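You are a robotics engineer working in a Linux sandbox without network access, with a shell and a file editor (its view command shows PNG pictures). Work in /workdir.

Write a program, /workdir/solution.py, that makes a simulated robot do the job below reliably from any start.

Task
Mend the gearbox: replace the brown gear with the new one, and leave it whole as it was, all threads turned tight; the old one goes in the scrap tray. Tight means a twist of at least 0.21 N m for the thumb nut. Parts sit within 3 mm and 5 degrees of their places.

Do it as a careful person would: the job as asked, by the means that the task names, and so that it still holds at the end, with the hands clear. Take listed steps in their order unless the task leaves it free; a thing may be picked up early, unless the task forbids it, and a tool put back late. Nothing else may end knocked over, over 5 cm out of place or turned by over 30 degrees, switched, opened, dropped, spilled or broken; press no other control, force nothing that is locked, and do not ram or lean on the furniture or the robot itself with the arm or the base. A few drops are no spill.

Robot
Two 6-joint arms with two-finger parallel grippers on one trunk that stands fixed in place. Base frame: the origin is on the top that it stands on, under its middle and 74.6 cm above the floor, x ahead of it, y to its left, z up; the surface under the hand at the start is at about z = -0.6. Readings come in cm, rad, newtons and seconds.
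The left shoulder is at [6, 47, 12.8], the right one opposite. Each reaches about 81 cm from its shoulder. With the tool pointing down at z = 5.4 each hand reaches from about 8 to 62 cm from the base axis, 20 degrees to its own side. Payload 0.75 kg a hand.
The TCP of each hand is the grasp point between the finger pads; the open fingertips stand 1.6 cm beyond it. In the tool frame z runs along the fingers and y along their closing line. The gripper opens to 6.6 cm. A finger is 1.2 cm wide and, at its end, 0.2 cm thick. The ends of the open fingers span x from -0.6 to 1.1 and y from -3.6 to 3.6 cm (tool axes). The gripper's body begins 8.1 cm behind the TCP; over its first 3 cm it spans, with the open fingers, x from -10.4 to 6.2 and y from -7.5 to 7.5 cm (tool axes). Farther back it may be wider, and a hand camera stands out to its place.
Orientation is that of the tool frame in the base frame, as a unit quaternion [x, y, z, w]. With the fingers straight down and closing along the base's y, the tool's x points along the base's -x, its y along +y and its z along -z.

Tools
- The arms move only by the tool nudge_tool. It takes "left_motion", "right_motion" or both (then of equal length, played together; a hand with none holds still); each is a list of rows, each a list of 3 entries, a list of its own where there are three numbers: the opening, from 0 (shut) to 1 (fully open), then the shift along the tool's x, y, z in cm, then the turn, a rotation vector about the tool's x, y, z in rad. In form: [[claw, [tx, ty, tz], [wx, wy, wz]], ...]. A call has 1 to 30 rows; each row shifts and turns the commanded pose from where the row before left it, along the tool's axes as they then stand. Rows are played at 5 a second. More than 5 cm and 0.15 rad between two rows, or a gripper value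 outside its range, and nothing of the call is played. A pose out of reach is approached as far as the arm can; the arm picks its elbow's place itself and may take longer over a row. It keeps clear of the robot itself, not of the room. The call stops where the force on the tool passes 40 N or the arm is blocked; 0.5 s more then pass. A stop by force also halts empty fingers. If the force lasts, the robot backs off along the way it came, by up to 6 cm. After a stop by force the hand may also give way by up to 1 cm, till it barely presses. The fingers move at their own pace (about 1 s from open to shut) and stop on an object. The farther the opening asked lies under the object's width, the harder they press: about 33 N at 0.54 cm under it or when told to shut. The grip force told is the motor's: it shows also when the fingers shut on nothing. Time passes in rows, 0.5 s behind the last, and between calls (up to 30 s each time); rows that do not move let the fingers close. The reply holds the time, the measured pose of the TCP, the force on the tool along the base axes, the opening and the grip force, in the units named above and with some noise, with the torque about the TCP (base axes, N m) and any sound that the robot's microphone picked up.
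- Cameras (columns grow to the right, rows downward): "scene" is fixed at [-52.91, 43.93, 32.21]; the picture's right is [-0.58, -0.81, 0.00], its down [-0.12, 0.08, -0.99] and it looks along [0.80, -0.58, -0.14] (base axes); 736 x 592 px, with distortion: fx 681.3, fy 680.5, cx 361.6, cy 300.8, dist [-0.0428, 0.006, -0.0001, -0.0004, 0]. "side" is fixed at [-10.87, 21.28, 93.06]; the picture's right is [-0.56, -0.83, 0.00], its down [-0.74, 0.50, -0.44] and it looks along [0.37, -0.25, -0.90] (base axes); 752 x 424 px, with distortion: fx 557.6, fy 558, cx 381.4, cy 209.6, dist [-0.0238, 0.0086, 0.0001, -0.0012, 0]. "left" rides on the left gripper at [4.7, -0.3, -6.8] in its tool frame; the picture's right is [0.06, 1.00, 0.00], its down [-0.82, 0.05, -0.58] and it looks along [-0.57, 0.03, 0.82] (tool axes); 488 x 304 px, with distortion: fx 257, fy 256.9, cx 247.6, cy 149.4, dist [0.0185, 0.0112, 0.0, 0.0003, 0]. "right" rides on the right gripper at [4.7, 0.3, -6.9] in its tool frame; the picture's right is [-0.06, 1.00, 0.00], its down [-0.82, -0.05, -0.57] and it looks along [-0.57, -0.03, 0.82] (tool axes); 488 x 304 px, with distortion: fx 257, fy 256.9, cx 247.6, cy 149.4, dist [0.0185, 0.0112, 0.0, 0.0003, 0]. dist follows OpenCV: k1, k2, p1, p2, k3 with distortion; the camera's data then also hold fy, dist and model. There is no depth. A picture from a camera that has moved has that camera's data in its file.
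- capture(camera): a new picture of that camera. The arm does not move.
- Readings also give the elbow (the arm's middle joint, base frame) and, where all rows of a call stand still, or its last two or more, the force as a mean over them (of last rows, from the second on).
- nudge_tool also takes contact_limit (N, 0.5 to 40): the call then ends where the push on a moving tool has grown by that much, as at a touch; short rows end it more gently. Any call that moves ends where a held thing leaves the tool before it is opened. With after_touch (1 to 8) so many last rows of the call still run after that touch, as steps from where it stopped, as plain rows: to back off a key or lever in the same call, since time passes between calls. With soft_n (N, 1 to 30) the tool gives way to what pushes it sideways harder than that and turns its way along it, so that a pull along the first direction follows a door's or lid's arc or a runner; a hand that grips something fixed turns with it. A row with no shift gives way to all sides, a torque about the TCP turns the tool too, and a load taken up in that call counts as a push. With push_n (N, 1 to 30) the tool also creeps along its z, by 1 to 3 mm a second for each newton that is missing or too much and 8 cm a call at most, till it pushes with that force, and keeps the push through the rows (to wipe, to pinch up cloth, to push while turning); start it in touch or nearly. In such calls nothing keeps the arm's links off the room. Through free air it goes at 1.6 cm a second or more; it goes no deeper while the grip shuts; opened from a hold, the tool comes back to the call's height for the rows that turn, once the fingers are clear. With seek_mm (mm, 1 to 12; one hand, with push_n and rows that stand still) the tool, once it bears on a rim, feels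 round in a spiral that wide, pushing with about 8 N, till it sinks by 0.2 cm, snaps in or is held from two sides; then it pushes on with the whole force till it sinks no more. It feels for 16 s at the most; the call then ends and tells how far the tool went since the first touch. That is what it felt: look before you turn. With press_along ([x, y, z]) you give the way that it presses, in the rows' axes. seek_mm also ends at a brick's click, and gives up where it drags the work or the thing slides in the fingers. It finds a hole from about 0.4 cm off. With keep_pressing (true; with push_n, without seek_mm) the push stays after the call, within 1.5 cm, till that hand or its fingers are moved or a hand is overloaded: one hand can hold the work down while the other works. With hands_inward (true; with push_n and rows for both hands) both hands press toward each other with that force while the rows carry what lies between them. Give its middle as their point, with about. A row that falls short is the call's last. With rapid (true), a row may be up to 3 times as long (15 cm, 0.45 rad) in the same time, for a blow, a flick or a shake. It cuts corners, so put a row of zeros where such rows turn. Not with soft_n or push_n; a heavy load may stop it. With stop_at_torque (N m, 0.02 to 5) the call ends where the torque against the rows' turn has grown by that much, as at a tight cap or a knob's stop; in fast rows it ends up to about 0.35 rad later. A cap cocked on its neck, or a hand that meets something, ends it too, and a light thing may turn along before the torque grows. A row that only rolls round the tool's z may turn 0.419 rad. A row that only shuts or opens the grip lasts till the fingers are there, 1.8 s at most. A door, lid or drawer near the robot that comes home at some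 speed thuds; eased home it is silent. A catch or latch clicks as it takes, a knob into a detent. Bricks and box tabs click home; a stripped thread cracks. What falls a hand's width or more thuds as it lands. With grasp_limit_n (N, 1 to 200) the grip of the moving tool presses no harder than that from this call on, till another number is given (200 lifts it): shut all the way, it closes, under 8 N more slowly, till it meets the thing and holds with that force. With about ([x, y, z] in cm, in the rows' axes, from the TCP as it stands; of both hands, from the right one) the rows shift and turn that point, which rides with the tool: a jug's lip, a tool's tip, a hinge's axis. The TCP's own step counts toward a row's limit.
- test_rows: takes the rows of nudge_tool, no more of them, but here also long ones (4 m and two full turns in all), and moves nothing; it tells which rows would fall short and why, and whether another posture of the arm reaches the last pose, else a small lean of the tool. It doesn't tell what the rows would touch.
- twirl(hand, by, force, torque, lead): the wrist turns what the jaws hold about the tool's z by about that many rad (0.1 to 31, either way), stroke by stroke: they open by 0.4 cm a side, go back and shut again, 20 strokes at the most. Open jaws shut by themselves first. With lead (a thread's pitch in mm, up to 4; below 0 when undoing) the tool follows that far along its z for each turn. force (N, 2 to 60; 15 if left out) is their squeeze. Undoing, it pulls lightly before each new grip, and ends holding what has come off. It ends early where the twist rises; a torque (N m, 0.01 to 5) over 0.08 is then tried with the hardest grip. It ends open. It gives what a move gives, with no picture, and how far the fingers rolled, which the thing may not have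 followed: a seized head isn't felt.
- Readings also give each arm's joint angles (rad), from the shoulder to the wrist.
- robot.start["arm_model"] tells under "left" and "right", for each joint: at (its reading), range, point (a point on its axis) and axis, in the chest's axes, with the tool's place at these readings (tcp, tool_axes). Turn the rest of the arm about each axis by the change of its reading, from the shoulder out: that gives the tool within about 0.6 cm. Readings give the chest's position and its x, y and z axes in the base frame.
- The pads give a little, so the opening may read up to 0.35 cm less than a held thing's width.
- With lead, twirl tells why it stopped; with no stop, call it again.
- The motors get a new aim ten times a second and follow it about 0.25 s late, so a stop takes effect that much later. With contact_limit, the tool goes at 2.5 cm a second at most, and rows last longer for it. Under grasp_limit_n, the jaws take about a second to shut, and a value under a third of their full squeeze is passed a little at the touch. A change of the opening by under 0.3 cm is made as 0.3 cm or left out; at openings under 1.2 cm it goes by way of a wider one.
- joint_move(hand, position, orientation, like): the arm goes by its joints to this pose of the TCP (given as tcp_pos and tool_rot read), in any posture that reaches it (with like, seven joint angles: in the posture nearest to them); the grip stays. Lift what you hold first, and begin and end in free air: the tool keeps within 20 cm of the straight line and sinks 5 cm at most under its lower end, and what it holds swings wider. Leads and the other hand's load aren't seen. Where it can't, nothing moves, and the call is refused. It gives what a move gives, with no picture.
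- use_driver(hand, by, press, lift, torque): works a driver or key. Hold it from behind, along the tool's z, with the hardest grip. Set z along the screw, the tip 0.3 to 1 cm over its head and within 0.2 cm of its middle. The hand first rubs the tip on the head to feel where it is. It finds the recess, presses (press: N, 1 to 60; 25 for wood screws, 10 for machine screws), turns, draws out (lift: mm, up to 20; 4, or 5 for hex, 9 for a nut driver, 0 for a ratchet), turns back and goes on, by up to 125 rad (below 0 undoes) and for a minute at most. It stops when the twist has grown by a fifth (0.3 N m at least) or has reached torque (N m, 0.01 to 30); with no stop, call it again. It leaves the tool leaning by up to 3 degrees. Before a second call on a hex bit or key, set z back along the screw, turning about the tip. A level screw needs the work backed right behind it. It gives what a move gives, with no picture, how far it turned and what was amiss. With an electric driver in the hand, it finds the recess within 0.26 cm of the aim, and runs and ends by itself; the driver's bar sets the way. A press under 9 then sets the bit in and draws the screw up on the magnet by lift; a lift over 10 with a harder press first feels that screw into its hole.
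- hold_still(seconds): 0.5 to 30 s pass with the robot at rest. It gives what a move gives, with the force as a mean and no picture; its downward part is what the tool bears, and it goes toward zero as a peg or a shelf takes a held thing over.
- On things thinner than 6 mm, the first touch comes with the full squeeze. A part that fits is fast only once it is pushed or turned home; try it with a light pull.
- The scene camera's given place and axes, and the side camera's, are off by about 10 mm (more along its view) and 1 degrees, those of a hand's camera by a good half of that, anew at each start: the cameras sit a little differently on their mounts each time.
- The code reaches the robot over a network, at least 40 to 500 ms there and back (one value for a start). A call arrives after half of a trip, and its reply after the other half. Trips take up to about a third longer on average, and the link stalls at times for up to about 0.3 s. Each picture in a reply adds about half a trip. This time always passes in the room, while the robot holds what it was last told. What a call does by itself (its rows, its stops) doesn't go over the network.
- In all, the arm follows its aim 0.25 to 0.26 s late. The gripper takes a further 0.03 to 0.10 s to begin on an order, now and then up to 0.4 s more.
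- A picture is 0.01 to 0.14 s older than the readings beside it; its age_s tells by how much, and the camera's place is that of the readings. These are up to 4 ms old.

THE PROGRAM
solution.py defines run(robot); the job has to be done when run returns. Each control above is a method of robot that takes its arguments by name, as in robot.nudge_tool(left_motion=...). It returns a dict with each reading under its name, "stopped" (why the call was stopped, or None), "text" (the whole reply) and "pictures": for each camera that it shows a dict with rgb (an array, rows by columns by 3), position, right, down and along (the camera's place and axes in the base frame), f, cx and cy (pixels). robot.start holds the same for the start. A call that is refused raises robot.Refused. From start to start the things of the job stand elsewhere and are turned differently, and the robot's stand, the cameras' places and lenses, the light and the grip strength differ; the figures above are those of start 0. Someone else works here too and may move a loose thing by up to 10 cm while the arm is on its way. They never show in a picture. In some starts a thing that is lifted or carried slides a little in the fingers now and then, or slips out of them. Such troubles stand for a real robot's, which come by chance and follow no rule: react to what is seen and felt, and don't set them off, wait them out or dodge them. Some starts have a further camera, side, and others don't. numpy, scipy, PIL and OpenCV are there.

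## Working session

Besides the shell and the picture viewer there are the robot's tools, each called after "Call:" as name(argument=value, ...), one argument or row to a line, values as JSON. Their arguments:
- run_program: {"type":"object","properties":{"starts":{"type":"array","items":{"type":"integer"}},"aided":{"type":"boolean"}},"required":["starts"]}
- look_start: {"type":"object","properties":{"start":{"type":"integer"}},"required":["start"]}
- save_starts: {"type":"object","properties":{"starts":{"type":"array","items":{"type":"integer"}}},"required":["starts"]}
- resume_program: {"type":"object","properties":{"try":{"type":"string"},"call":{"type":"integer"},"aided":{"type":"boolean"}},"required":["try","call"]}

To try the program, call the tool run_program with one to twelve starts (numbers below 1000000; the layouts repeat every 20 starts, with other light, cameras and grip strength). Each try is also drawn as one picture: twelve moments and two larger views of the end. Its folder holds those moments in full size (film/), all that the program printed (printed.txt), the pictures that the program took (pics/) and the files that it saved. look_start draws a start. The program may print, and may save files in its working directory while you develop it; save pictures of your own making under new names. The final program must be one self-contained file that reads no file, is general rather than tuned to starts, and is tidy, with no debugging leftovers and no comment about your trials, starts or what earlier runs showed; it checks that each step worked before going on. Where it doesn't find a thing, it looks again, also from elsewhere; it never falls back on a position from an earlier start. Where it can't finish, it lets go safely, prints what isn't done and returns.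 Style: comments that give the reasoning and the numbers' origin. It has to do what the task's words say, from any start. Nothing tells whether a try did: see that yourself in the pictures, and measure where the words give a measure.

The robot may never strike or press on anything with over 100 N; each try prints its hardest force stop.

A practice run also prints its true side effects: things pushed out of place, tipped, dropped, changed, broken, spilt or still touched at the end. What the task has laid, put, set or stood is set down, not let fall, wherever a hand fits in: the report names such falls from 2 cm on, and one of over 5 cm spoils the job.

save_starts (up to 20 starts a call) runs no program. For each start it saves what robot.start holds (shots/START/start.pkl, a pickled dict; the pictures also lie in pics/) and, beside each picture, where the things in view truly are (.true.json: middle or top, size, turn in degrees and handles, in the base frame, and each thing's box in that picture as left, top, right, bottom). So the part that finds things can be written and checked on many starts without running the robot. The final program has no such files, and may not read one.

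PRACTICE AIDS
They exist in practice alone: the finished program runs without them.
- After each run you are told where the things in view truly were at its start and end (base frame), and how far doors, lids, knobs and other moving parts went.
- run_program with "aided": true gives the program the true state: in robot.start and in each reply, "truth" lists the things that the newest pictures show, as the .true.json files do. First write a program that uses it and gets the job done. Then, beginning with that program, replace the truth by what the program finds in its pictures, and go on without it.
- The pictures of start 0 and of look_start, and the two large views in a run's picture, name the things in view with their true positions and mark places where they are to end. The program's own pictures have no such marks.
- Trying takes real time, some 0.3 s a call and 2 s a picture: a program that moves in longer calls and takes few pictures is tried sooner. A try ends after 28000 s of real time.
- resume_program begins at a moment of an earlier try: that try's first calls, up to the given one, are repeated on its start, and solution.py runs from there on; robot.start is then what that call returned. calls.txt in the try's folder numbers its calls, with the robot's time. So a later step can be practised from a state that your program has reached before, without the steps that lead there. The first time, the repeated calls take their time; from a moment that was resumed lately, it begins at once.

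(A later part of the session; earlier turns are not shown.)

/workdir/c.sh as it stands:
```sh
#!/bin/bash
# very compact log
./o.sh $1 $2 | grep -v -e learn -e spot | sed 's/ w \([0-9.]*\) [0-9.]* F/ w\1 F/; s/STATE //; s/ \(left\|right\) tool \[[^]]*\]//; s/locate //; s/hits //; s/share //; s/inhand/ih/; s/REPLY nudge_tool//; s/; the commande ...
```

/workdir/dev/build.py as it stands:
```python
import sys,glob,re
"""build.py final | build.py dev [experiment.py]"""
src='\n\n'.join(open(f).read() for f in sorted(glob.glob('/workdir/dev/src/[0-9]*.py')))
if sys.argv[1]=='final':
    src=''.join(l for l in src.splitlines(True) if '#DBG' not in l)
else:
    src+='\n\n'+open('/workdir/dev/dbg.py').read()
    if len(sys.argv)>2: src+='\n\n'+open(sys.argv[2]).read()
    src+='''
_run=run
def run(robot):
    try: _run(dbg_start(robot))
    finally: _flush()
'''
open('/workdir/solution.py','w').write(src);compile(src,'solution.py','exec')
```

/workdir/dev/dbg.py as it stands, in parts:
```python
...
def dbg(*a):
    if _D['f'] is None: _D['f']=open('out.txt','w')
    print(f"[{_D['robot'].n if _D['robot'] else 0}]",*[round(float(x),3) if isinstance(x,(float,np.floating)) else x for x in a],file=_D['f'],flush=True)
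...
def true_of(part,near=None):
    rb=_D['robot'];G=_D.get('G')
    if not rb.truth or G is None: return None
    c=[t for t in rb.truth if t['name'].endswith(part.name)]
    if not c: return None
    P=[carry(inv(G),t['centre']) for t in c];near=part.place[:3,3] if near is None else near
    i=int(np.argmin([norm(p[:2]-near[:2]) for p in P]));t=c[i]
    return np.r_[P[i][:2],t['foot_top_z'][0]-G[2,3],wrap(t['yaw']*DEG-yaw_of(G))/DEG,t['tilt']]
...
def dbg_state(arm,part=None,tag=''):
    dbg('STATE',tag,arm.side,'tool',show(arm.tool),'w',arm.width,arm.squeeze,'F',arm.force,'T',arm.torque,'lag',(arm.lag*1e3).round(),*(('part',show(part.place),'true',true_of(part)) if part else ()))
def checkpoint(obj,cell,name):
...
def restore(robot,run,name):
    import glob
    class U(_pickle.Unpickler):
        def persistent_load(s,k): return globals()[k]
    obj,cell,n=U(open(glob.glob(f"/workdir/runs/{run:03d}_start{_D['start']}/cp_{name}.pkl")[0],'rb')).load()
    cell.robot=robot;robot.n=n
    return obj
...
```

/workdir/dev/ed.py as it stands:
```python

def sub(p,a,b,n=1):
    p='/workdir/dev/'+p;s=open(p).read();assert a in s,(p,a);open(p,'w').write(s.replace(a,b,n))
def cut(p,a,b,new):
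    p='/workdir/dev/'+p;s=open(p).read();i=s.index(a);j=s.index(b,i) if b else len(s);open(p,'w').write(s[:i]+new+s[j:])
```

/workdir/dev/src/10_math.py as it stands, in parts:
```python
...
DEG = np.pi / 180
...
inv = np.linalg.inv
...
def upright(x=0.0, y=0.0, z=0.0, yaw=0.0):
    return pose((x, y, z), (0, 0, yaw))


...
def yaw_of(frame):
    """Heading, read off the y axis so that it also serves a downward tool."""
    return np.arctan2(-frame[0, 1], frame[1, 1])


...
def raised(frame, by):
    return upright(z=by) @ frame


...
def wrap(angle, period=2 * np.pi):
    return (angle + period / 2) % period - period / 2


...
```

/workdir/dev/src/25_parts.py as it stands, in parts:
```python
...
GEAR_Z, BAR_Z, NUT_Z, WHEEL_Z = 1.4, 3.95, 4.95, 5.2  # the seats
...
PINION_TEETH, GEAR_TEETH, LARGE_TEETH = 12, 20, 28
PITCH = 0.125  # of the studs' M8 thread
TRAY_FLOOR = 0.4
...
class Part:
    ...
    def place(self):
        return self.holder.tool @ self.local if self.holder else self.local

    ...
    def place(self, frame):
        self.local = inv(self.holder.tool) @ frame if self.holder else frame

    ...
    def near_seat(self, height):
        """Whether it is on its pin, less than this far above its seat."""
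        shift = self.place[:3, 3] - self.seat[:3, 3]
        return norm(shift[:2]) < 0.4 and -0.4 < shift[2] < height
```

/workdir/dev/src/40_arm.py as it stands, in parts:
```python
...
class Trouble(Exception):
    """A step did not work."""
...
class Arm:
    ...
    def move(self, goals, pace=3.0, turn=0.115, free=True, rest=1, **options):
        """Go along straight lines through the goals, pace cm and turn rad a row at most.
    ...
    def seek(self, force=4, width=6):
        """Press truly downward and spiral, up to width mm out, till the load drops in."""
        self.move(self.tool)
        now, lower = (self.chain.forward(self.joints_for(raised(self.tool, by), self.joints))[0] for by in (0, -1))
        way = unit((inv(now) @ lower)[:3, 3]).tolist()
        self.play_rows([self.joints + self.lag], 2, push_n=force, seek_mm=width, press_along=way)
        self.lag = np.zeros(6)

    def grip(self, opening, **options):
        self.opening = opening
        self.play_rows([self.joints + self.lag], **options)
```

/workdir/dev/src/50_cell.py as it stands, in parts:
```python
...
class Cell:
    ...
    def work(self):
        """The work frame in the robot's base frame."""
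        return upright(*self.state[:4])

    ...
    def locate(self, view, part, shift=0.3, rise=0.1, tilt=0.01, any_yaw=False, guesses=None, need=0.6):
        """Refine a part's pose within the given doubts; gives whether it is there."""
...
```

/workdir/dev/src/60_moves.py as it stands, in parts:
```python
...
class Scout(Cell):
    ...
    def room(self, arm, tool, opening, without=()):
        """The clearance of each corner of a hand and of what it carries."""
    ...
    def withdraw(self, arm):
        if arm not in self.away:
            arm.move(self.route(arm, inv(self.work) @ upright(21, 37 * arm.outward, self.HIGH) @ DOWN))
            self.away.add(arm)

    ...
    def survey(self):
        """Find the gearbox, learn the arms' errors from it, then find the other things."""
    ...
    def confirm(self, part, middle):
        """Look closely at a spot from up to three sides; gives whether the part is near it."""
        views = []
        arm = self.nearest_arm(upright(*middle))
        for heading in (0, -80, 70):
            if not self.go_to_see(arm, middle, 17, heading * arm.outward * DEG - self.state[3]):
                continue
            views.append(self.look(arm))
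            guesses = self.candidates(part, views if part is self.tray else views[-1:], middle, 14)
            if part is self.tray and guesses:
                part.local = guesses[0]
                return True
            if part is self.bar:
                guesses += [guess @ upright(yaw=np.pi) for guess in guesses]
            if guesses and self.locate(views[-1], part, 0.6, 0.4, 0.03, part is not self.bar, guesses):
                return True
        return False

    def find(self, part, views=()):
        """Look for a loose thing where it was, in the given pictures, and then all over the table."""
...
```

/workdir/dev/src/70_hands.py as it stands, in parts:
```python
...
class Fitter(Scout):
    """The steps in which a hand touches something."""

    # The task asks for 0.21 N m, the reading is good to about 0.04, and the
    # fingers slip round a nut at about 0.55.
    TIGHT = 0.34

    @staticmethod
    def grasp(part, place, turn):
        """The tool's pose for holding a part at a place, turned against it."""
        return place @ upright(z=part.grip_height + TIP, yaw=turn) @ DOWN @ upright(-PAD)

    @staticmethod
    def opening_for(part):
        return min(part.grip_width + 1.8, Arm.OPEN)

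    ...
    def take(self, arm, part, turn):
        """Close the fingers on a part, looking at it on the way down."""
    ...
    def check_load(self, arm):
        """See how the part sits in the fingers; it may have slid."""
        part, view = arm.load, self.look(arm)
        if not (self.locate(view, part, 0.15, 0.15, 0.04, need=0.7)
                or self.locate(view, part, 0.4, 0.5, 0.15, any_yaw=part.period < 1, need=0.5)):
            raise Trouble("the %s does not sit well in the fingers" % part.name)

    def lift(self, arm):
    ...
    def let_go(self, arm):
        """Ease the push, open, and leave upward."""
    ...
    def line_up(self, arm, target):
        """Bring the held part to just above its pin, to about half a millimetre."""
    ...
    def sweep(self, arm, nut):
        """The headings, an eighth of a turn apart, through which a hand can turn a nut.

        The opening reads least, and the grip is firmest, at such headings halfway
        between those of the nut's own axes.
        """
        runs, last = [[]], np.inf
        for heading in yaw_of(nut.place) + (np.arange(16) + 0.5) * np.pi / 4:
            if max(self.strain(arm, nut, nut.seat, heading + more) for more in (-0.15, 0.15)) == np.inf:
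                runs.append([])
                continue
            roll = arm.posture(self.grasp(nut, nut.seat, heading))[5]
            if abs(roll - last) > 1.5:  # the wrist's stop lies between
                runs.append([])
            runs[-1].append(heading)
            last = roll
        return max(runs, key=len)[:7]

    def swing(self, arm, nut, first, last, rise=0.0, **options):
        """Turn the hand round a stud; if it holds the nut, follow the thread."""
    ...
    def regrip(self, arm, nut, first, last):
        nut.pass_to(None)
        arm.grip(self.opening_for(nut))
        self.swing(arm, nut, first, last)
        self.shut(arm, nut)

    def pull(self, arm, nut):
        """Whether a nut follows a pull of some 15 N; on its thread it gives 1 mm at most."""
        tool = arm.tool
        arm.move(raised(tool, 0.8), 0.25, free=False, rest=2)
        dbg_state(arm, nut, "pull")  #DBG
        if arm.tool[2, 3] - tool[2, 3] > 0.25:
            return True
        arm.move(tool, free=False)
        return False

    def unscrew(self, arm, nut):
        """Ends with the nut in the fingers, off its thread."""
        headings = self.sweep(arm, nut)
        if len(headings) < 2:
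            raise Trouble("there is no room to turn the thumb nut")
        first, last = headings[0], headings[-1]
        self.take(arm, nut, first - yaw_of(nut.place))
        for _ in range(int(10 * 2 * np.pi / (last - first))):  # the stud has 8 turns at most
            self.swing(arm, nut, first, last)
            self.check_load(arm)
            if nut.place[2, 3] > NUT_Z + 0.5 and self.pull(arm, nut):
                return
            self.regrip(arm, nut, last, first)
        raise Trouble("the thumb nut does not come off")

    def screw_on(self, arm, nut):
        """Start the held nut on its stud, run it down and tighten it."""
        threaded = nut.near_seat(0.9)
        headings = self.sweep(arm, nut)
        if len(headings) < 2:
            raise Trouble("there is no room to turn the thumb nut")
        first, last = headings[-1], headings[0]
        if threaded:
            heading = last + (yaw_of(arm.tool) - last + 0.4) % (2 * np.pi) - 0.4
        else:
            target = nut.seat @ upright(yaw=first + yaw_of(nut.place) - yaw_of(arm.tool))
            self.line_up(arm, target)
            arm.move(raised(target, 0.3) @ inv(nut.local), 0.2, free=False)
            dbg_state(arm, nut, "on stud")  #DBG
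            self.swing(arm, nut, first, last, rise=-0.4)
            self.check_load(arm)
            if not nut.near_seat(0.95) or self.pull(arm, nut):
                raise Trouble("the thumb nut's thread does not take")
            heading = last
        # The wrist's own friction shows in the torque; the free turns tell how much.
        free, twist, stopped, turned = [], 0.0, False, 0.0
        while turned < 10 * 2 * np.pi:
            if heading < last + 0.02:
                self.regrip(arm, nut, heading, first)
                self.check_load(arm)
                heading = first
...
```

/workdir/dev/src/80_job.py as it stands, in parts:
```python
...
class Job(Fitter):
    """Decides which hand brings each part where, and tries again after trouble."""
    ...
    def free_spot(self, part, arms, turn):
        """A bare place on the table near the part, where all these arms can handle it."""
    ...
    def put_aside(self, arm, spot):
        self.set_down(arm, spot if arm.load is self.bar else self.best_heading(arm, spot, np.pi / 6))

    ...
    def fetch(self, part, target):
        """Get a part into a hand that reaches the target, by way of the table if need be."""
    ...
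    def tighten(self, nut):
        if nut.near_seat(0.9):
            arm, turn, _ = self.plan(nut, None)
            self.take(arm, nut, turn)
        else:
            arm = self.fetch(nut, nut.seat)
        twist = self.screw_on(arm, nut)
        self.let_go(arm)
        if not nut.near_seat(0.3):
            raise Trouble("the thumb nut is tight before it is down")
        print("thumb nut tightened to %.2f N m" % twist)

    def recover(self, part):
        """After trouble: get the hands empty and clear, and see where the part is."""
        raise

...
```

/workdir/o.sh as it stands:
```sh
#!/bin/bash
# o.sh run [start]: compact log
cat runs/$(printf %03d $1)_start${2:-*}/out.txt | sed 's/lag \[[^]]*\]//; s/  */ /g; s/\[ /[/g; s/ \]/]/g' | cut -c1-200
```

```bash
cd /workdir && ./c.sh 23 2 | grep -e OFFSET -e lined -e lower -e went | sed 's/ w[0-9.]* / /; s/T \[[^]]*\]//; s/part \[[^]]*\]//' | head -64
```

```text
[341] OFFSET (0, 0, 0)
[350] lined up F [0.7 0.5 -2.5]   true [-1.43 -0.01 5.02 -72.05 1.]
[351] lower 0 F [0.2 0.1 4.1]   true [-1.32 0.08 4.62 -72.05 1.]
[352] lower 0 F [2.1 -1.5 12.1]   true [-1.22 0.07 4.52 -72.05 2.]
[354] lower 1 F [-1.2 0.5 -1.1]   true [-1.43 -0.01 3.22 -72.05 3.]
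[355] lower 0 F [-0.4 -0.6 3.1]   true [-1.43 -0.01 2.52 -70.05 2.]
[356] lower 0 F [-0.1 -1.4 2.4]   true [-1.43 -0.01 2.02 -70.05 2.]
[357] lower 0 F [0.7 -1.1 3.9]   true [-1.43 -0.01 1.32 -70.05 1.]
[359] OFFSET (0.15, 0, 0)
[366] lined up F [0.4 -0.2 -2.5]   true [-1.32 0.08 5.02 -72.05 1.]
[367] lower 0 F [1.3 -0.1 5.8]   true [-1.2 0.27 4.52 -72.05 1.]
[368] lower 0 F [1.4 0.6 9.9]   true [-1.1 0.26 4.52 -70.05 1.]
[370] lower 1 F [-1.1 0.1 0.5]   true [-1.32 0.08 3.52 -63.05 10.]
[371] lower 0 F [-6.8 6.8 11.8]   true [-1.32 0.08 3.52 -63.05 10.]
[373] lower 1 F [-0.3 1.4 -0.9]   true [-1.43 -0.01 3.32 -62.05 5.]
[374] lower 0 F [-7.2 7.3 11.2]   true [-1.43 -0.01 3.32 -61.05 5.]
[376]  960.5 {'the left tool went since the first touch': [-0.05, 0.04, -0.52]}
[376] lower 1 F [-0.7 3.1 5.9]   true [-1.43 -0.01 2.82 -60.05 3.]
[377] lower 0 F [-2.3 5.6 14.]   true [-1.43 -0.01 2.32 -60.05 2.]
[378] lower 0 F [-1.5 5.1 22.3]   true [-1.43 -0.01 2.32 -60.05 2.]
[380] lower 1 F [-0.4 0.3 2.7]   true [-1.43 -0.01 1.32 -61.05 1.]
[382] OFFSET (0, -0.15, 0)
[386] lined up F [3.9 -3.7 -0.7]   true [-1.44 -0.11 5.12 -53.05 1.]
[387] lower 0 F [0.6 -0.5 2.2]   true [-1.44 -0.11 4.52 -53.05 1.]
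[388] lower 0 F [0.6 -0.2 2.]   true [-1.53 0. 4.02 -53.05 1.]
[389] lower 0 F [1.1 0.1 2.3]   true [-1.43 -0.01 3.52 -53.05 1.]
[390] lower 0 F [0.4 -0.8 2.2]   true [-1.53 0. 2.92 -53.05 1.]
[391] lower 0 F [1.8 -0.3 2.2]   true [-1.43 -0.01 2.42 -53.05 1.]
[392] lower 0 F [1.9 -0.7 2.2]   true [-1.43 -0.01 1.92 -53.05 1.]
[393] lower 0 F [1.1 -0.5 1.3]   true [-1.43 -0.01 1.42 -53.05 1.]
[394] lower 0 F [-0.1 1.9 6.2]   true [-1.43 -0.01 1.32 -55.05 1.]
[396] OFFSET (-0.2, 0.15, 0)
[402] lined up F [3.3 -2.5 -2.1]   true [-1.61 0.21 5.02 -54.05 1.]
[403] lower 0 F [-1.3 1.8 10.9]   true [-1.72 0.12 4.62 -54.05 1.]
[404] lower 0 F [-1.3 2.3 14.4]   true [-1.72 0.12 4.52 -54.05 1.]
[406] lower 1 F [-0.3 0.8 -0.9]   true [-1.43 -0.01 2.22 -54.05 2.]
[407] lower 0 F [-4.8 2.6 0.2]   true [-1.43 -0.01 1.52 -54.05 1.]
[408] lower 0 F [-0.1 -0.5 14.3]   true [-1.43 -0.01 1.32 -54.05 1.]
[410] OFFSET (0, 0, 7)
[421] lined up F [-1.4 1.5 0.2]   true [-1.42 0.09 5.12 -46.05 1.]
[422] lower 0 F [0.1 -1.7 1.8]   true [-1.53 0. 4.32 -46.05 1.]
[423] lower 0 F [0.6 -0.1 2.3]   true [-1.53 0. 3.52 -47.05 0.]
[424] lower 0 F [0.3 -0.2 1.2]   true [-1.43 -0.01 2.72 -47.05 1.]
[425] lower 0 F [0.5 0.2 11.2]   true [-1.43 -0.01 2.52 -46.05 0.]
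[426] lower 0 F [-1.3 1.2 15.1]   true [-1.43 -0.01 2.52 -46.05 1.]
[428]  1088.8 {'the left tool went since the first touch': [0.03, -0.04, -0.03]}
[428] lower 1 F [-11.9 12.1 11.]   true [-1.43 -0.01 2.52 -47.05 1.]
[429] lower 2 F [-4.5 4.1 4.6]   true [-1.43 -0.01 1.82 -46.05 0.]
[430] lower 0 F [-12. 9.8 22.8]   true [-1.43 -0.01 1.42 -46.05 0.]
[433] OFFSET (0.1, 0.2, -7)
[440] lined up F [-3.6 2.3 -1.3]   true [-1.3 0.28 5.12 -61.05 1.]
[441] lower 0 F [0.6 -0.5 1.5]   true [-1.29 0.38 4.62 -61.05 1.]
[442] lower 0 F [-0.5 1.1 13.6]   true [-1.29 0.38 4.62 -61.05 1.]
[444] lower 1 F [0.3 0.1 2.4]   true [-1.43 -0.01 1.32 -60.05 1.]
[446] OFFSET (-0.1, -0.25, 3.5)
[459] lined up F [1.4 0.3 0.9]   true [-1.44 -0.11 5.12 -50.05 1.]
[460] lower 0 F [-0.2 1.9 5.5]   true [-1.75 -0.18 4.62 -50.05 1.]
[461] lower 0 F [-1.2 2.6 13.3]   true [-1.65 -0.19 4.62 -50.05 1.]
[463] lower 1 F [-0.7 0.8 0.8]   true [-1.43 -0.01 2.12 -51.05 2.]
[464] lower 0 F [6.3 -5.1 -2.3]   true [-1.43 -0.01 1.42 -50.05 1.]
[465] lower 0 F [0.5 0.4 12.9]   true [-1.43 -0.01 1.32 -50.05 1.]
[467] OFFSET (0, 0, 0)
[480] lined up F [4.3 -4.6 -1.1]   true [-1.32 0.08 5.22 -54.05 1.]
[481] lower 0 F [0.8 0.2 2.7]   true [-1.31 0.18 5.02 -54.05 1.]
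```

```bash
cd /workdir/dev && python3 - <<'E'
from ed import *
sub('src/25_parts.py','PITCH = 0.125','NUT_REST = 5.7  # where a loose nut lies on its stud\'s chamfer\nPITCH = 0.125')
sub('src/70_hands.py','''        return max(runs, key=len)[:7]
''','''        headings = max(runs, key=len)[:7]
        if len(headings) < 2:
            raise Trouble("there is no room to turn the thumb nut")
        return headings[0], headings[-1]
''')
sub('src/70_hands.py','''"""The headings, an eighth of a turn apart, through which a hand can turn a nut.

        The opening reads least, and the grip is firmest, at such headings halfway
        between those of the nut's own axes.
''','''"""The least and the greatest heading between which a hand can turn a nut.

        Both lie an odd sixteenth of a turn from the nut's axes: there the opening
        reads least and the grip is firmest.
''')
cut('src/70_hands.py','    # The task asks for 0.21','    @staticmethod','''    # The task asks for 0.21 N m and the reading is good to about 0.05; the fingers
    # slip round a nut at about 0.6.
    TIGHT, TIGHT_ENOUGH = 0.36, 0.27

''')
cut('src/70_hands.py','    def unscrew(self',None,'''    def unscrew(self, arm, nut):
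        """Ends with the nut in the fingers, off its thread."""
        least, most = self.sweep(arm, nut)
        self.take(arm, nut, least - yaw_of(nut.place))
        for _ in range(int(10 * 2 * np.pi / (most - least))):  # the stud has 8 turns at most
            self.swing(arm, nut, least, most)
            self.check_load(arm)
            if nut.place[2, 3] > NUT_REST - 0.25 and self.pull(arm, nut):
                return
            self.regrip(arm, nut, most, least)
        raise Trouble("the thumb nut does not come off")

    def start_thread(self, arm, nut):
        """Turn the held nut on its stud under a light push, till a pull does not lift it."""
        for attempt in range(4):
            least, most = self.sweep(arm, nut)
            target = nut.seat @ upright(z=NUT_REST - NUT_Z, yaw=most + yaw_of(nut.place) - yaw_of(arm.tool))
            self.line_up(arm, target)
            arm.move(raised(target, -0.2) @ inv(nut.local), 0.2, free=False)
            dbg_state(arm, nut, "on stud")  #DBG
            if attempt or nut.place[2, 3] > NUT_REST + 0.1:
                arm.seek(width=4)
                dbg_state(arm, nut, "sought")  #DBG
            self.swing(arm, nut, most, least, rise=-0.3)
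            self.check_load(arm)
            if nut.near_seat(0.95) and not self.pull(arm, nut):
                return
            self.lift(arm)
        raise Trouble("the thumb nut's thread does not take")

    def run_down(self, arm, nut):
        """Turn a started nut down and tighten it; gives the twist that it reached."""
        least, most = self.sweep(arm, nut)
        heading = least + (yaw_of(arm.tool) - least + 0.6) % (2 * np.pi) - 0.6
        # The wrist's own friction shows in the torque; the free turns tell how much.
        friction, twists, gently, turned = [0.1], [0.0], True, 0.0
        while turned < 10 * 2 * np.pi:
            if heading < least + 0.05:
                self.regrip(arm, nut, heading, most)
                self.check_load(arm)
                heading, gently = most, True
            # Once the nut bears, 4 degrees add about 0.06 N m.
            step, before = min(4 * DEG if gently else np.pi / 2, heading - least), yaw_of(arm.tool)
            stopped = self.swing(arm, nut, heading, heading - step, **({} if gently else {"stop_at_torque": 0.13}))
            step = wrap(before - yaw_of(arm.tool)) if stopped else step
            heading, turned = heading - step, turned + max(step, 0.1)
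            twists.append(arm.torque[2] - np.median(friction))
            dbg_state(arm, nut, "twist %.2f" % twists[-1])  #DBG
            gently = stopped or twists[-1] > 0.1
            if step > 0.5 and not gently:
                friction.append(arm.torque[2])
            # Two readings running, so that it is no stray one. A weak grip may slip before
            # TIGHT; then many readings have to show enough.
            enough = [twist for twist in twists if twist > self.TIGHT_ENOUGH]
            if min(twists[-2:]) > self.TIGHT or len(enough) > 12:
                return np.mean(sorted(enough)[-2:])
        raise Trouble("the thumb nut does not get tight")
''')
sub('src/80_job.py','''        twist = self.screw_on(arm, nut)
''','''            self.start_thread(arm, nut)
        twist = self.run_down(arm, nut)
''')
E
cat > e2.py <<'E'
def profile(job,arm,nut):
    least,most=job.sweep(arm,nut);job.take(arm,nut,least-yaw_of(nut.place));out=[]
    for k in range(14):
        job.swing(arm,nut,least+k*3*DEG,least+(k+1)*3*DEG);out.append((arm.torque[2],true_of(nut)[3]))
    print(np.array(out).T)
def run(robot):
    if robot.start['time']<500:
        job=restore(robot,17,'s1');profile(job,job.arms[0],job.nuts[0]);job.let_go(job.arms[0]);profile(job,job.arms[0],job.nuts[1]);return
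    job=restore(robot,22,'s7');nut=job.nuts[1];seat=nut.seat
    arm=job.fetch(nut,nut.seat)
    for off in [(0,0),(.15,0),(0,-.15),(-.15,.15),(.1,.2),(0,0)]:
        dbg('OFFSET',off);n=robot.n;nut.seat=upright(*off)@seat
        try:
            job.start_thread(arm,nut);print(off,'ok',robot.n-n,true_of(nut))
            least,most=job.sweep(arm,nut)
            while True:
                job.swing(arm,nut,least,most)
                if job.pull(arm,nut): break
                job.regrip(arm,nut,most,least)
            job.lift(arm)
        except Trouble as e: print(off,e)
    job.start_thread(arm,nut);print(job.run_down(arm,nut));job.let_go(arm);profile(job,arm,nut)
E
python3 build.py dev e2.py; grep CHECK ../runs/017_start2/out.txt
```

```text
[37] CHECKPOINT s0
[58] CHECKPOINT s1
[155] CHECKPOINT s2
[250] CHECKPOINT s3
[272] CHECKPOINT s4
[324] CHECKPOINT s5
```

Call:
resume_program(
  try="022_start2",
  call=384,
  aided=true,
)

```text
start 2: the program crashed; ended at 1352 s after 150 calls; force stops 0; side effects: none; picture: runs/026_start2/film.png
truly, at the start (base frame, cm): brass pinion middle [32.4, 20.0, 3.2], turned -85.0 degrees; large gear middle [33.4, 9.9, 1.8], turned -85.0 degrees; new gear middle [12.8, -6.1, 0.4], turned -29.0 degrees; bridge bar middle [32.9, 14.5, 3.6], turned -85.0 degrees; hand wheel middle [32.4, 20.0, 7.0], turned -85.0 degrees; thumb nut middle [32.0, 25.2, 5.0], turned -85.0 degrees; thumb nut middle [33.9, 3.7, 5.0], turned -85.0 degrees; brown gear middle [32.8, 15.9, 1.8], turned -85.0 degrees; scrap top [44.8, -15.7, -0.4], turned 70.0 degrees; scrap tray middle [44.8, -15.7, 0.4], turned 70.0 degrees; leaflet middle [57.7, 27.6, 12.4], turned -75.0 degrees
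truly, at the end (base frame, cm): brass pinion middle [32.4, 19.9, 3.2], turned -84.0 degrees; large gear middle [33.4, 9.9, 1.8], turned -85.0 degrees; new gear middle [32.8, 15.9, 1.8], turned -155.0 degrees; bridge bar middle [33.0, 14.4, 3.6], turned -85.0 degrees; hand wheel middle [20.4, 19.3, 1.8], turned -25.0 degrees; thumb nut middle [31.1, 35.5, 0.0], turned 35.0 degrees; thumb nut middle [24.2, -2.1, 0.5], turned -175.0 degrees; brown gear middle [44.9, -15.8, 0.8], turned 101.0 degrees; scrap top [44.8, -15.7, -0.4], turned 70.0 degrees; scrap tray middle [44.8, -15.7, 0.4], turned 70.0 degrees; leaflet middle [57.7, 27.6, 12.4], turned -75.0 degrees
(0, 0) ok 17 [10.82  0.01  5.62 15.95  0.  ]
(0.15, 0) ok 17 [10.82  0.01  5.62 16.95  0.  ]
(0, -0.15) ok 19 [ 10.82   0.01   5.62 -72.05   0.  ]
(-0.15, 0.15) ok 13 [ 10.82   0.01   5.62 -72.05   0.  ]
(0.1, 0.2) ok 12 [ 10.82   0.01   5.62 -72.05   0.  ]
(0, 0) ok 16 [  10.82    0.01    5.62 -163.05    0.  ]
(0, 0) the fingers did not close on the thumb nut
Traceback (most recent call last):
  File "solution.py", line 1780, in run
    try: _run(dbg_start(robot))
         ~~~~^^^^^^^^^^^^^^^^^^
  File "solution.py", line 1776, in run
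    job.start_thread(arm,nut);print(job.run_down(arm,nut));job.let_go(arm);profile(job,arm,nut)
    ~~~~~~~~~~~~~~~~^^^^^^^^^
  File "solution.py", line 1453, in start_thread
    self.line_up(arm, target)
    ~~~~~~~~~~~~^^^^^^^^^^^^^
  File "solution.py", line 1366, in line_up
    over = raised(target, part.entry - target[2, 3])
                          ^^^^^^^^^^
AttributeError: 'NoneType' object has no attribute 'entry'
```

```bash
cd /workdir && ./o.sh 26 2 | grep -v -e learn | tail -22 | sed 's/STATE//;s/left tool//'| cut -c1-190; ./c.sh 26 2 | grep -e 'on stud' -e sought | sed 's/T \[[^]]*\]//'
```

```text
[489]  on stud  [10.52 0.25 7.8 175.35 2.] w 2.66 33.1 F [-1.6 2.4 7.3] T [0.05 0.16 -0.11] part [10.81 0.21 5.96 -162.52 0.23] true [10.74 0.22 5.92 -162.05 1.]
[491] REPLY nudge_tool 1232.6 {'stopped': 'stopped in row 3 (left hand): it sank and bears again, or is held from two sides; the commanded pose is now the measured one', 'the  went since the
[491]  sought  [10.59 0.02 7.52 175.52 1.24] w 2.66 32.7 F [1.8 -1.6 4.] T [-0.15 -0.14 0.01] part [10.86 -0. 5.67 -162.37 0.7] true [10.82 0.01 5.72 -162.05 0.]
[494] locate thumb nut hits 73 share 0.94 [10.81 0.04 5.64 -72.46 0.13] true [10.82 0.01 5.62 -72.05 0.] inhand [-0.25 -0.02 -1.77 22.77 1.96]
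[495]  pull  [10.78 -0.26 7.4 -95.26 1.83] w 2.66 32.5 F [-0.6 -1.6 -14.5] T [-0.15 -0.2 -0.01] part [10.82 0.04 5.64 -72.46 0.13] true [10.82 0.01 5.62 -72.05 0.]
[499]  pull  [10.54 0.04 7.43 174.34 2.05] w 2.69 32.8 F [1.6 -3.8 -12.9] T [0. 0. 0.04] part [10.84 -0.01 5.67 -162.86 0.46] true [10.82 0.01 5.72 -163.05 0.]
[504] settle 1 [0.06 0.03 0.1] [-0.04 -0.29 0.01]
[505]  shut  [10.83 -0.14 7.56 -95.08 0.32] w 2.66 32.5 F [0.9 -1.3 0.8] T [0.18 0.05 0.1] part [10.83 -0.01 5.68 -163.02 0.3] true [10.82 0.01 5.72 -163.05 0.]
[508]  pull  [10.66 -0.04 8.4 174.51 0.64] w 2.66 32.9 F [-0.5 -0.1 -3.3] T [-0.05 -0.1 -0.04] part [10.79 -0.03 6.51 106.57 0.17] true [10.72 0.02 6.52 106.95 0.]
[509]  lifted  [10.68 -0.05 9.92 174.51 0.54] w 2.66 32.9 F [-0.3 -0.3 -3.4] T [-0.04 -0.1 -0.05] part [10.81 -0.04 8.04 106.58 0.18] true [10.82 0.01 8.02 106.95 0.]
[509] OFFSET (0, 0)
[511] locate thumb nut hits 70 share 0.97 [10.95 -0.12 7.76 105.11 0.62] true [10.92 0. 7.72 105.95 1.] inhand [-0.11 -0. -1.89 -68.8 0.37]
[516] settle 5 [0.07 -0.08 -0.01] [-0.28 0.02 -0.09]
[517] locate thumb nut hits 73 share 0.97 [10.73 0.07 6.24 106.16 0.29] true [10.63 0.13 6.22 106.95 0.] inhand [-0.12 -0.01 -1.88 -68.84 0.26]
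[519] settle 2 [-0.02 0.02 0.11] [-0.23 -0.22 0.22]
[519]  lined up  [10.7 -0.02 8.07 174.76 0.56] w 2.66 32.7 F [2.3 -3.6 -1.9] T [0.06 0.1 0.02] part [10.81 -0.01 6.19 105.92 0.32] true [10.73 0.12 6.22 106.95 0.]
[520]  on stud  [10.75 -0.04 7.49 174.84 0.46] w 2.66 33.1 F [0.4 0. 6.3] T [0.06 0.13 0.05] part [10.86 -0.03 5.61 106. 0.32] true [10.82 0.01 5.72 106.95 0.]
[523] locate thumb nut hits 70 share 0.93 [10.81 0.03 5.59 -163.06 0.09] true [10.82 0.01 5.62 -163.05 0.] inhand [-0.1 -0.01 -1.88 -67.56 0.08]
[524]  pull  [10.82 -0.08 7.47 -95.73 0.13] w 2.66 32.2 F [-0.1 1.4 -14.4] T [-0.15 -0.06 -0.02] part [10.82 0.03 5.59 -163.29 0.1] true [10.82 0.01 5.62 -163.05 0.]
[528]  pull  [10.73 -0. 7.55 174.35 0.24] w 2.66 32.9 F [-0.3 2.1 -16.4] T [-0.14 -0.25 -0.08] part [10.84 -0.01 5.68 106.8 0.18] true [10.82 0.01 5.72 106.95 0.]
[533] settle 1 [0.02 0.07 0.04] [-0.12 0.17 -0.14]
[534]  shut  [10.75 -0.39 7.89 -95.65 0.21] w 0.0 25.9 F [3.5 -7.4 -1.2] T [0.01 0. 0.06] part [11.03 0.05 5.98 106.63 0.89] true [15.74 -10.16 -0.58 -90.05 90.]
[405] on stud w2.66 F [-1.8 0.5 4.8]  part [10.85 -0.02 5.69 -73.84 0.08] true [10.82 0.01 5.72 -74.05 0.]
[426] on stud w2.69 F [-1.3 2.6 7.2]  part [10.88 -0.03 5.7 -73.2 0.13] true [10.82 0.01 5.72 -73.05 0.]
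[458] on stud w2.66 F [0.4 1.6 2.6]  part [10.84 -0.03 5.69 -162.8 0.2] true [10.82 0.01 5.72 -162.05 0.]
[473] on stud w2.66 F [-0.2 0.9 8.5]  part [10.6 0.19 5.95 -162.15 0.14] true [10.54 0.24 5.92 -162.05 1.]
[475] sought w2.66 F [-3.2 6.4 4.9]  part [10.53 0.21 5.95 -161.18 0.58] true [10.55 0.34 5.92 -161.05 1.]
[489] on stud w2.66 F [-1.6 2.4 7.3]  part [10.81 0.21 5.96 -162.52 0.23] true [10.74 0.22 5.92 -162.05 1.]
[491] sought w2.66 F [1.8 -1.6 4.]  part [10.86 -0. 5.67 -162.37 0.7] true [10.82 0.01 5.72 -162.05 0.]
[520] on stud w2.66 F [0.4 0. 6.3]  part [10.86 -0.03 5.61 106. 0.32] true [10.82 0.01 5.72 106.95 0.]
```

```bash
cd /workdir/dev && python3 - <<'E'
from ed import *
cut('src/70_hands.py','    def pull(self','    def unscrew(','''    def pull(self, arm, nut):
        """Whether a nut follows a pull of some 15 N; on its thread it gives 1 mm at most.

        The last bit of thread may let go only as the pull eases, so both are checked.
        """
        tool = arm.tool
        for by, enough in ((0.8, 0.3), (0, 0.17)):
            arm.move(raised(tool, by), 0.25, free=False, rest=2)
            dbg_state(arm, nut, "pull")  #DBG
            if arm.tool[2, 3] - tool[2, 3] > enough:
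                return True
        return False

''')
cut('src/80_job.py','    def recover(self',None,'''    def free_hands(self):
        """Leave a nut on its thread, set anything else down, and rise from the work."""
        for arm in self.arms:
            part = arm.load
            if part and part.near_seat(1.0 if part in self.nuts else 0.35):
                self.let_go(arm)
            elif part:
                spot = self.free_spot(part, [arm], yaw_of(arm.tool) - yaw_of(part.place))
                if self.room(arm, arm.tool, arm.width).min() < 1:
                    self.lift(arm)
                self.put_aside(arm, spot)
            elif arm not in self.away:
                arm.grip(min(arm.width + 1.5, arm.OPEN))
                arm.move(raised(arm.tool, max(13.5 - arm.tool[2, 3], 0)), 0.8)
            arm.opening = arm.OPEN

    def persist(self, step, part):
        """Do a step; after trouble, free the hands, see where the part is and begin it anew."""
        for attempt in range(6):
            try:
                if attempt:
                    checkpoint(self, self, "t%d" % self.robot.n)  #DBG
                    self.free_hands()
                    self.find(part)
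                return step(part)
            except Trouble as trouble:
                dbg("TROUBLE", trouble, true_of(part))  #DBG
                print("trying again:", trouble)
        raise Trouble("too much trouble with the %s" % part.name)

    def mend(self):
        steps = [(self.remove, part) for part in (self.wheel, *self.nuts, self.bar)]
        steps += [(self.scrap, self.old), (self.refit, self.new), (self.refit, self.bar)]
        steps += [(self.tighten, nut) for nut in self.nuts[::-1]] + [(self.refit, self.wheel)]
        steps = steps[getattr(self, "done", 0):]  #DBG
        for step, part in steps:
            checkpoint(self, self, "s%d" % getattr(self, "done", 0))  #DBG
            dbg("STEP", step.__name__, part.name)  #DBG
            self.persist(step, part)
            self.done = getattr(self, "done", 0) + 1  #DBG


def run(robot):
    job = Job(robot)
    try:
        job.survey()
        job.mend()
        print("done")
    except Trouble as trouble:
        print("not done:", trouble)
    for arm in job.arms:
        job.withdraw(arm)
''')
sub('src/60_moves.py','''            if guesses and self.locate(views[-1], part, 0.6''','''            if part.local is not None and part is not self.tray:
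                guesses.append(part.place)
            if guesses and self.locate(views[-1], part, 0.6''')
sub('e2.py','[(0,0),(.15,0),(0,-.15),(-.15,.15),(.1,.2),(0,0)]','[]')
E
python3 build.py dev e2.py
```

```text
(no output)
```

Call:
resume_program(
  try="022_start2",
  call=384,
  aided=true,
)

```text
start 2: the program ran to its end; ended at 1299 s after 133 calls; force stops 0; side effects: gd nut1 is still touched; picture: runs/027_start2/film.png
truly, at the start (base frame, cm): brass pinion middle [32.4, 20.0, 3.2], turned -85.0 degrees; large gear middle [33.4, 9.9, 1.8], turned -85.0 degrees; new gear middle [12.8, -6.1, 0.4], turned -29.0 degrees; bridge bar middle [32.9, 14.5, 3.6], turned -85.0 degrees; hand wheel middle [32.4, 20.0, 7.0], turned -85.0 degrees; thumb nut middle [32.0, 25.2, 5.0], turned -85.0 degrees; thumb nut middle [33.9, 3.7, 5.0], turned -85.0 degrees; brown gear middle [32.8, 15.9, 1.8], turned -85.0 degrees; scrap top [44.8, -15.7, -0.4], turned 70.0 degrees; scrap tray middle [44.8, -15.7, 0.4], turned 70.0 degrees; leaflet middle [57.7, 27.6, 12.4], turned -75.0 degrees
truly, at the end (base frame, cm): brass pinion middle [32.4, 19.9, 3.2], turned -84.0 degrees; large gear middle [33.4, 9.9, 1.8], turned -85.0 degrees; new gear middle [32.8, 15.9, 1.8], turned -155.0 degrees; bridge bar middle [33.0, 14.4, 3.6], turned -85.0 degrees; hand wheel middle [20.4, 19.3, 1.8], turned -25.0 degrees; thumb nut middle [31.1, 35.5, 0.0], turned 35.0 degrees; thumb nut middle [33.9, 3.7, 5.0], turned -125.0 degrees; brown gear middle [44.9, -15.8, 0.8], turned 101.0 degrees; scrap top [44.8, -15.7, -0.4], turned 70.0 degrees; scrap tray middle [44.8, -15.7, 0.4], turned 70.0 degrees; leaflet middle [57.7, 27.6, 12.4], turned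 -75.0 degrees
0.49000000000000005
[[ -0.44  -0.41  -0.38  -0.25  -0.21  -0.13  -0.03  -0.1   -0.07  -0.11  -0.08  -0.1   -0.08  -0.1 ]
 [-80.05 -77.05 -74.05 -71.05 -68.05 -64.05 -61.05 -59.05 -56.05 -52.05 -50.05 -47.05 -44.05 -40.05]]
```

Call:
resume_program(
  try="017_start2",
  call=58,
  aided=true,
)

```text
start 2: the program ran to its end; ended at 202 s after 47 calls; force stops 0; side effects: gd nut1 is still touched; picture: runs/028_start2/film.png
truly, at the start (base frame, cm): brass pinion middle [32.4, 20.0, 3.2], turned -85.0 degrees; large gear middle [33.4, 9.9, 1.8], turned -85.0 degrees; new gear middle [12.8, -6.1, 0.4], turned -29.0 degrees; bridge bar middle [32.9, 14.5, 3.6], turned -85.0 degrees; hand wheel middle [32.4, 20.0, 7.0], turned -85.0 degrees; thumb nut middle [32.0, 25.2, 5.0], turned -85.0 degrees; thumb nut middle [33.9, 3.7, 5.0], turned -85.0 degrees; brown gear middle [32.8, 15.9, 1.8], turned -85.0 degrees; scrap top [44.8, -15.7, -0.4], turned 70.0 degrees; scrap tray middle [44.8, -15.7, 0.4], turned 70.0 degrees; leaflet middle [57.7, 27.6, 12.4], turned -75.0 degrees
truly, at the end (base frame, cm): brass pinion middle [32.4, 20.0, 3.2], turned -85.0 degrees; large gear middle [33.4, 9.9, 1.8], turned -85.0 degrees; new gear middle [12.8, -6.1, 0.4], turned -29.0 degrees; bridge bar middle [32.9, 14.5, 3.6], turned -85.0 degrees; hand wheel middle [20.4, 19.3, 1.8], turned -25.0 degrees; thumb nut middle [32.0, 25.2, 5.0], turned -43.0 degrees; thumb nut middle [33.9, 3.7, 5.0], turned -43.0 degrees; brown gear middle [32.8, 15.9, 1.8], turned -85.0 degrees; scrap tray middle [44.8, -15.7, 0.4], turned 70.0 degrees; leaflet middle [57.7, 27.6, 12.4], turned -75.0 degrees
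[[-0.25 -0.2  -0.16 -0.19 -0.14 -0.14 -0.11 -0.12 -0.1  -0.13 -0.07 -0.11 -0.12 -0.14]
 [ 2.95  5.95  7.95 11.95 14.95 17.95 19.95 23.95 26.95 29.95 32.95 35.95 38.95 41.95]]
[[-0.25 -0.21 -0.13 -0.17 -0.11 -0.06 -0.1  -0.11 -0.08 -0.12 -0.06 -0.14 -0.12 -0.1 ]
 [ 1.95  5.95  8.95 10.95 13.95 17.95 20.95 23.95 26.95 29.95 32.95 35.95 38.95 41.95]]
```

```bash
cd /workdir/dev && python3 build.py dev
```

```text
(no output)
```

Call:
run_program(
  starts=[0,1,3,4,5,6],
  aided=true,
)

```text
start 0: the program ran to its end; ended at 1537 s after 640 calls; force stops 0; side effects: none; picture: runs/029_start0/film.png
truly, at the start (base frame, cm): brass pinion middle [21.2, 15.6, 3.5], turned -87.0 degrees; large gear middle [21.7, 5.5, 2.0], turned -87.0 degrees; new gear middle [10.6, -13.8, 0.6], turned 84.0 degrees; bridge bar middle [21.4, 10.1, 3.9], turned -87.0 degrees; hand wheel middle [21.2, 15.6, 7.2], turned -87.0 degrees; thumb nut middle [20.9, 20.9, 5.2], turned -87.0 degrees; thumb nut middle [21.9, -0.7, 5.2], turned -87.0 degrees; brown gear middle [21.4, 11.5, 2.0], turned -87.0 degrees; scrap top [26.9, -12.6, -0.2], turned 104.0 degrees; leaflet middle [49.2, 11.8, 12.7], turned -75.0 degrees; scrap tray middle [26.9, -12.6, 0.7], turned 104.0 degrees
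truly, at the end (base frame, cm): brass pinion middle [21.2, 15.6, 3.5], turned -87.0 degrees; large gear middle [21.7, 5.5, 2.0], turned -87.0 degrees; new gear middle [21.4, 11.5, 2.0], turned -88.0 degrees; bridge bar middle [21.5, 10.1, 3.9], turned -87.0 degrees; hand wheel middle [21.2, 15.6, 7.2], turned -87.0 degrees; thumb nut middle [20.9, 20.9, 5.2], turned 151.0 degrees; thumb nut middle [21.9, -0.7, 5.2], turned 146.0 degrees; brown gear middle [27.1, -12.9, 1.0], turned 103.0 degrees; scrap top [26.9, -12.6, -0.2], turned 104.0 degrees; scrap tray middle [26.9, -12.6, 0.7], turned 104.0 degrees; leaflet middle [49.2, 11.8, 12.7], turned -75.0 degrees
thumb nut tightened to 0.45 N m
thumb nut tightened to 0.50 N m
done

start 1: the program ran to its end; ended at 1447 s after 594 calls; force stops 0; side effects: none; picture: runs/029_start1/film.png
truly, at the start (base frame, cm): brass pinion middle [10.7, 2.2, 3.2], turned -91.0 degrees; large gear middle [10.5, -7.9, 1.7], turned -91.0 degrees; new gear middle [20.9, -14.7, 0.3], turned -25.0 degrees; bridge bar middle [10.6, -3.3, 3.6], turned -91.0 degrees; hand wheel middle [10.7, 2.2, 6.9], turned -91.0 degrees; thumb nut middle [10.7, 7.5, 4.9], turned -91.0 degrees; thumb nut middle [10.5, -14.1, 4.9], turned -91.0 degrees; brown gear middle [10.6, -1.9, 1.7], turned -91.0 degrees; scrap top [3.2, -27.9, -0.5], turned -173.0 degrees; oil can middle [48.9, -53.8, 8.4], turned -79.0 degrees; leaflet middle [43.9, 7.6, 12.4], turned -92.0 degrees
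truly, at the end (base frame, cm): brass pinion middle [10.7, 2.1, 3.2], turned -91.0 degrees; large gear middle [10.5, -7.9, 1.7], turned -91.0 degrees; new gear middle [10.6, -1.9, 1.7], turned 143.0 degrees; bridge bar middle [10.5, -3.4, 3.6], turned -91.0 degrees; hand wheel middle [10.6, 2.2, 6.9], turned -91.0 degrees; thumb nut middle [10.7, 7.5, 4.9], turned 145.0 degrees; thumb nut middle [10.5, -14.1, 4.9], turned 161.0 degrees; brown gear middle [3.9, -27.0, 0.7], turned 7.0 degrees; scrap top [3.2, -27.9, -0.5], turned -173.0 degrees; scrap tray middle [3.2, -27.9, 0.4], turned -173.0 degrees; oil can middle [48.9, -53.8, 8.4], turned -79.0 degrees; leaflet middle [43.9, 7.6, 12.4], turned -92.0 degrees
thumb nut tightened to 0.50 N m
thumb nut tightened to 0.55 N m
done

start 3: the program ran to its end; ended at 1698 s after 677 calls; force stops 0; side effects: none; picture: runs/029_start3/film.png
truly, at the start (base frame, cm): brass pinion middle [10.4, 14.8, 4.0], turned -77.0 degrees; large gear middle [12.7, 5.0, 2.6], turned -77.0 degrees; new gear middle [25.9, 9.0, 1.2], turned 76.0 degrees; bridge bar middle [11.7, 9.5, 4.4], turned -77.0 degrees; hand wheel middle [10.4, 14.8, 7.8], turned -77.0 degrees; thumb nut middle [9.2, 20.0, 5.8], turned -77.0 degrees; thumb nut middle [14.2, -1.0, 5.8], turned -77.0 degrees; brown gear middle [11.3, 10.9, 2.6], turned -77.0 degrees; scrap top [14.1, -19.7, 0.4], turned -106.0 degrees; leaflet middle [46.8, 10.9, 13.2], turned -79.0 degrees; scrap tray middle [14.1, -19.7, 1.2], turned -106.0 degrees; oil can middle [61.2, -30.0, 9.3], turned -65.0 degrees
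truly, at the end (base frame, cm): brass pinion middle [10.4, 14.8, 4.0], turned -76.0 degrees; large gear middle [12.7, 5.0, 2.6], turned -77.0 degrees; new gear middle [11.3, 10.9, 2.6], turned -166.0 degrees; bridge bar middle [11.7, 9.5, 4.4], turned -76.0 degrees; hand wheel middle [10.4, 14.8, 7.8], turned -76.0 degrees; thumb nut middle [9.2, 20.0, 5.8], turned -137.0 degrees; thumb nut middle [14.2, -1.0, 5.8], turned -177.0 degrees; brown gear middle [14.3, -19.8, 1.6], turned 103.0 degrees; scrap top [14.1, -19.7, 0.4], turned -106.0 degrees; scrap tray middle [14.1, -19.7, 1.2], turned -106.0 degrees; leaflet middle [46.8, 10.9, 13.2], turned -79.0 degrees
trying again: the new gear does not sit well in the fingers
trying again: the new gear does not sit well in the fingers
thumb nut tightened to 0.45 N m
thumb nut tightened to 0.45 N m
done

start 4: the program ran to its end; ended at 161 s after 64 calls; force stops 0; side effects: none; picture: runs/029_start4/film.png
truly, at the start (base frame, cm): brass pinion middle [33.9, 14.9, 3.7], turned -90.0 degrees; large gear middle [33.8, 4.8, 2.2], turned -90.0 degrees; new gear middle [15.3, -4.7, 0.8], turned 34.0 degrees; bridge bar middle [33.8, 9.4, 4.1], turned -90.0 degrees; hand wheel middle [33.9, 14.9, 7.4], turned -90.0 degrees; thumb nut middle [33.9, 20.2, 5.4], turned -90.0 degrees; thumb nut middle [33.7, -1.4, 5.4], turned -90.0 degrees; brown gear middle [33.8, 10.8, 2.2], turned -90.0 degrees; scrap top [33.6, -20.2, 0.0], turned 106.0 degrees; scrap tray middle [33.6, -20.2, 0.9], turned 106.0 degrees; leaflet middle [60.9, 6.8, 12.9], turned -79.0 degrees
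truly, at the end (base frame, cm): brass pinion middle [33.9, 14.9, 3.7], turned -90.0 degrees; large gear middle [33.8, 4.8, 2.2], turned -90.0 degrees; new gear middle [15.3, -4.7, 0.8], turned 34.0 degrees; bridge bar middle [33.8, 9.4, 4.1], turned -90.0 degrees; hand wheel middle [33.9, 14.9, 7.4], turned -90.0 degrees; thumb nut middle [33.9, 20.2, 5.4], turned -90.0 degrees; thumb nut middle [33.7, -1.4, 5.4], turned -90.0 degrees; brown gear middle [33.8, 10.8, 2.2], turned -90.0 degrees; scrap top [33.6, -20.2, 0.0], turned 106.0 degrees; scrap tray middle [33.6, -20.2, 0.9], turned 106.0 degrees
not done: the new gear is not in sight

start 5: the program ran to its end; ended at 879 s after 385 calls; force stops 0; side effects: none; picture: runs/029_start5/film.png
truly, at the start (base frame, cm): brass pinion middle [22.9, 12.4, 3.3], turned -86.0 degrees; large gear middle [23.6, 2.4, 1.8], turned -86.0 degrees; new gear middle [8.8, 0.9, 0.4], turned -169.0 degrees; bridge bar middle [23.3, 7.0, 3.7], turned -86.0 degrees; hand wheel middle [22.9, 12.4, 7.0], turned -86.0 degrees; thumb nut middle [22.5, 17.7, 5.0], turned -86.0 degrees; thumb nut middle [24.1, -3.8, 5.0], turned -86.0 degrees; brown gear middle [23.2, 8.4, 1.8], turned -86.0 degrees; scrap top [14.4, -18.6, -0.4], turned -16.0 degrees; leaflet middle [43.8, 20.6, 12.5], turned -80.0 degrees; scrap tray middle [14.4, -18.6, 0.5], turned -16.0 degrees
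truly, at the end (base frame, cm): brass pinion middle [22.9, 12.5, 3.3], turned -86.0 degrees; large gear middle [23.6, 2.4, 1.8], turned -86.0 degrees; new gear middle [8.8, 0.9, 0.4], turned -169.0 degrees; bridge bar middle [23.3, 7.0, 3.7], turned -86.0 degrees; hand wheel middle [10.8, 12.3, 1.8], turned -26.0 degrees; thumb nut middle [21.8, 28.0, 0.1], turned 34.0 degrees; thumb nut middle [24.1, -3.8, 5.0], turned -86.0 degrees; brown gear middle [23.2, 8.4, 1.8], turned -86.0 degrees; scrap top [14.4, -18.6, -0.4], turned -16.0 degrees; scrap tray middle [14.4, -18.6, 0.5], turned -16.0 degrees; leaflet middle [43.8, 20.6, 12.5], turned -80.0 degrees
trying again: the fingers did not close on the thumb nut
trying again: the thumb nut slipped out of the fingers
trying again: no hand reaches the thumb nut or its place
trying again: the thumb nut is not in sight
trying again: the thumb nut is not in sight
trying again: the thumb nut is not in sight
not done: too much trouble with the thumb nut

start 6: the program ran to its end; ended at 1516 s after 649 calls; force stops 0; side effects: none; picture: runs/029_start6/film.png
truly, at the start (base frame, cm): brass pinion middle [28.6, 14.2, 3.5], turned -95.0 degrees; large gear middle [27.6, 4.1, 2.1], turned -95.0 degrees; new gear middle [3.7, -11.7, 0.7], turned -175.0 degrees; bridge bar middle [28.1, 8.7, 3.9], turned -95.0 degrees; hand wheel middle [28.6, 14.2, 7.3], turned -95.0 degrees; thumb nut middle [29.0, 19.5, 5.3], turned -95.0 degrees; thumb nut middle [27.1, -2.0, 5.3], turned -95.0 degrees; brown gear middle [28.2, 10.2, 2.1], turned -95.0 degrees; scrap top [31.0, -15.9, -0.1], turned 111.0 degrees; scrap tray middle [31.0, -15.9, 0.7], turned 111.0 degrees; leaflet middle [52.9, 5.5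, 12.7], turned -95.0 degrees
truly, at the end (base frame, cm): brass pinion middle [28.6, 14.2, 3.5], turned -100.0 degrees; large gear middle [27.7, 4.1, 2.1], turned -98.0 degrees; new gear middle [28.2, 10.2, 2.1], turned 106.0 degrees; bridge bar middle [28.0, 8.8, 3.9], turned -95.0 degrees; hand wheel middle [28.6, 14.2, 7.3], turned -100.0 degrees; thumb nut middle [29.0, 19.5, 5.3], turned -173.0 degrees; thumb nut middle [27.1, -2.0, 5.3], turned 179.0 degrees; brown gear middle [31.5, -15.9, 1.1], turned 79.0 degrees; scrap top [31.0, -15.9, -0.1], turned 111.0 degrees; scrap tray middle [31.0, -15.9, 0.7], turned 111.0 degrees
thumb nut tightened to 0.47 N m
thumb nut tightened to 0.49 N m
done
```

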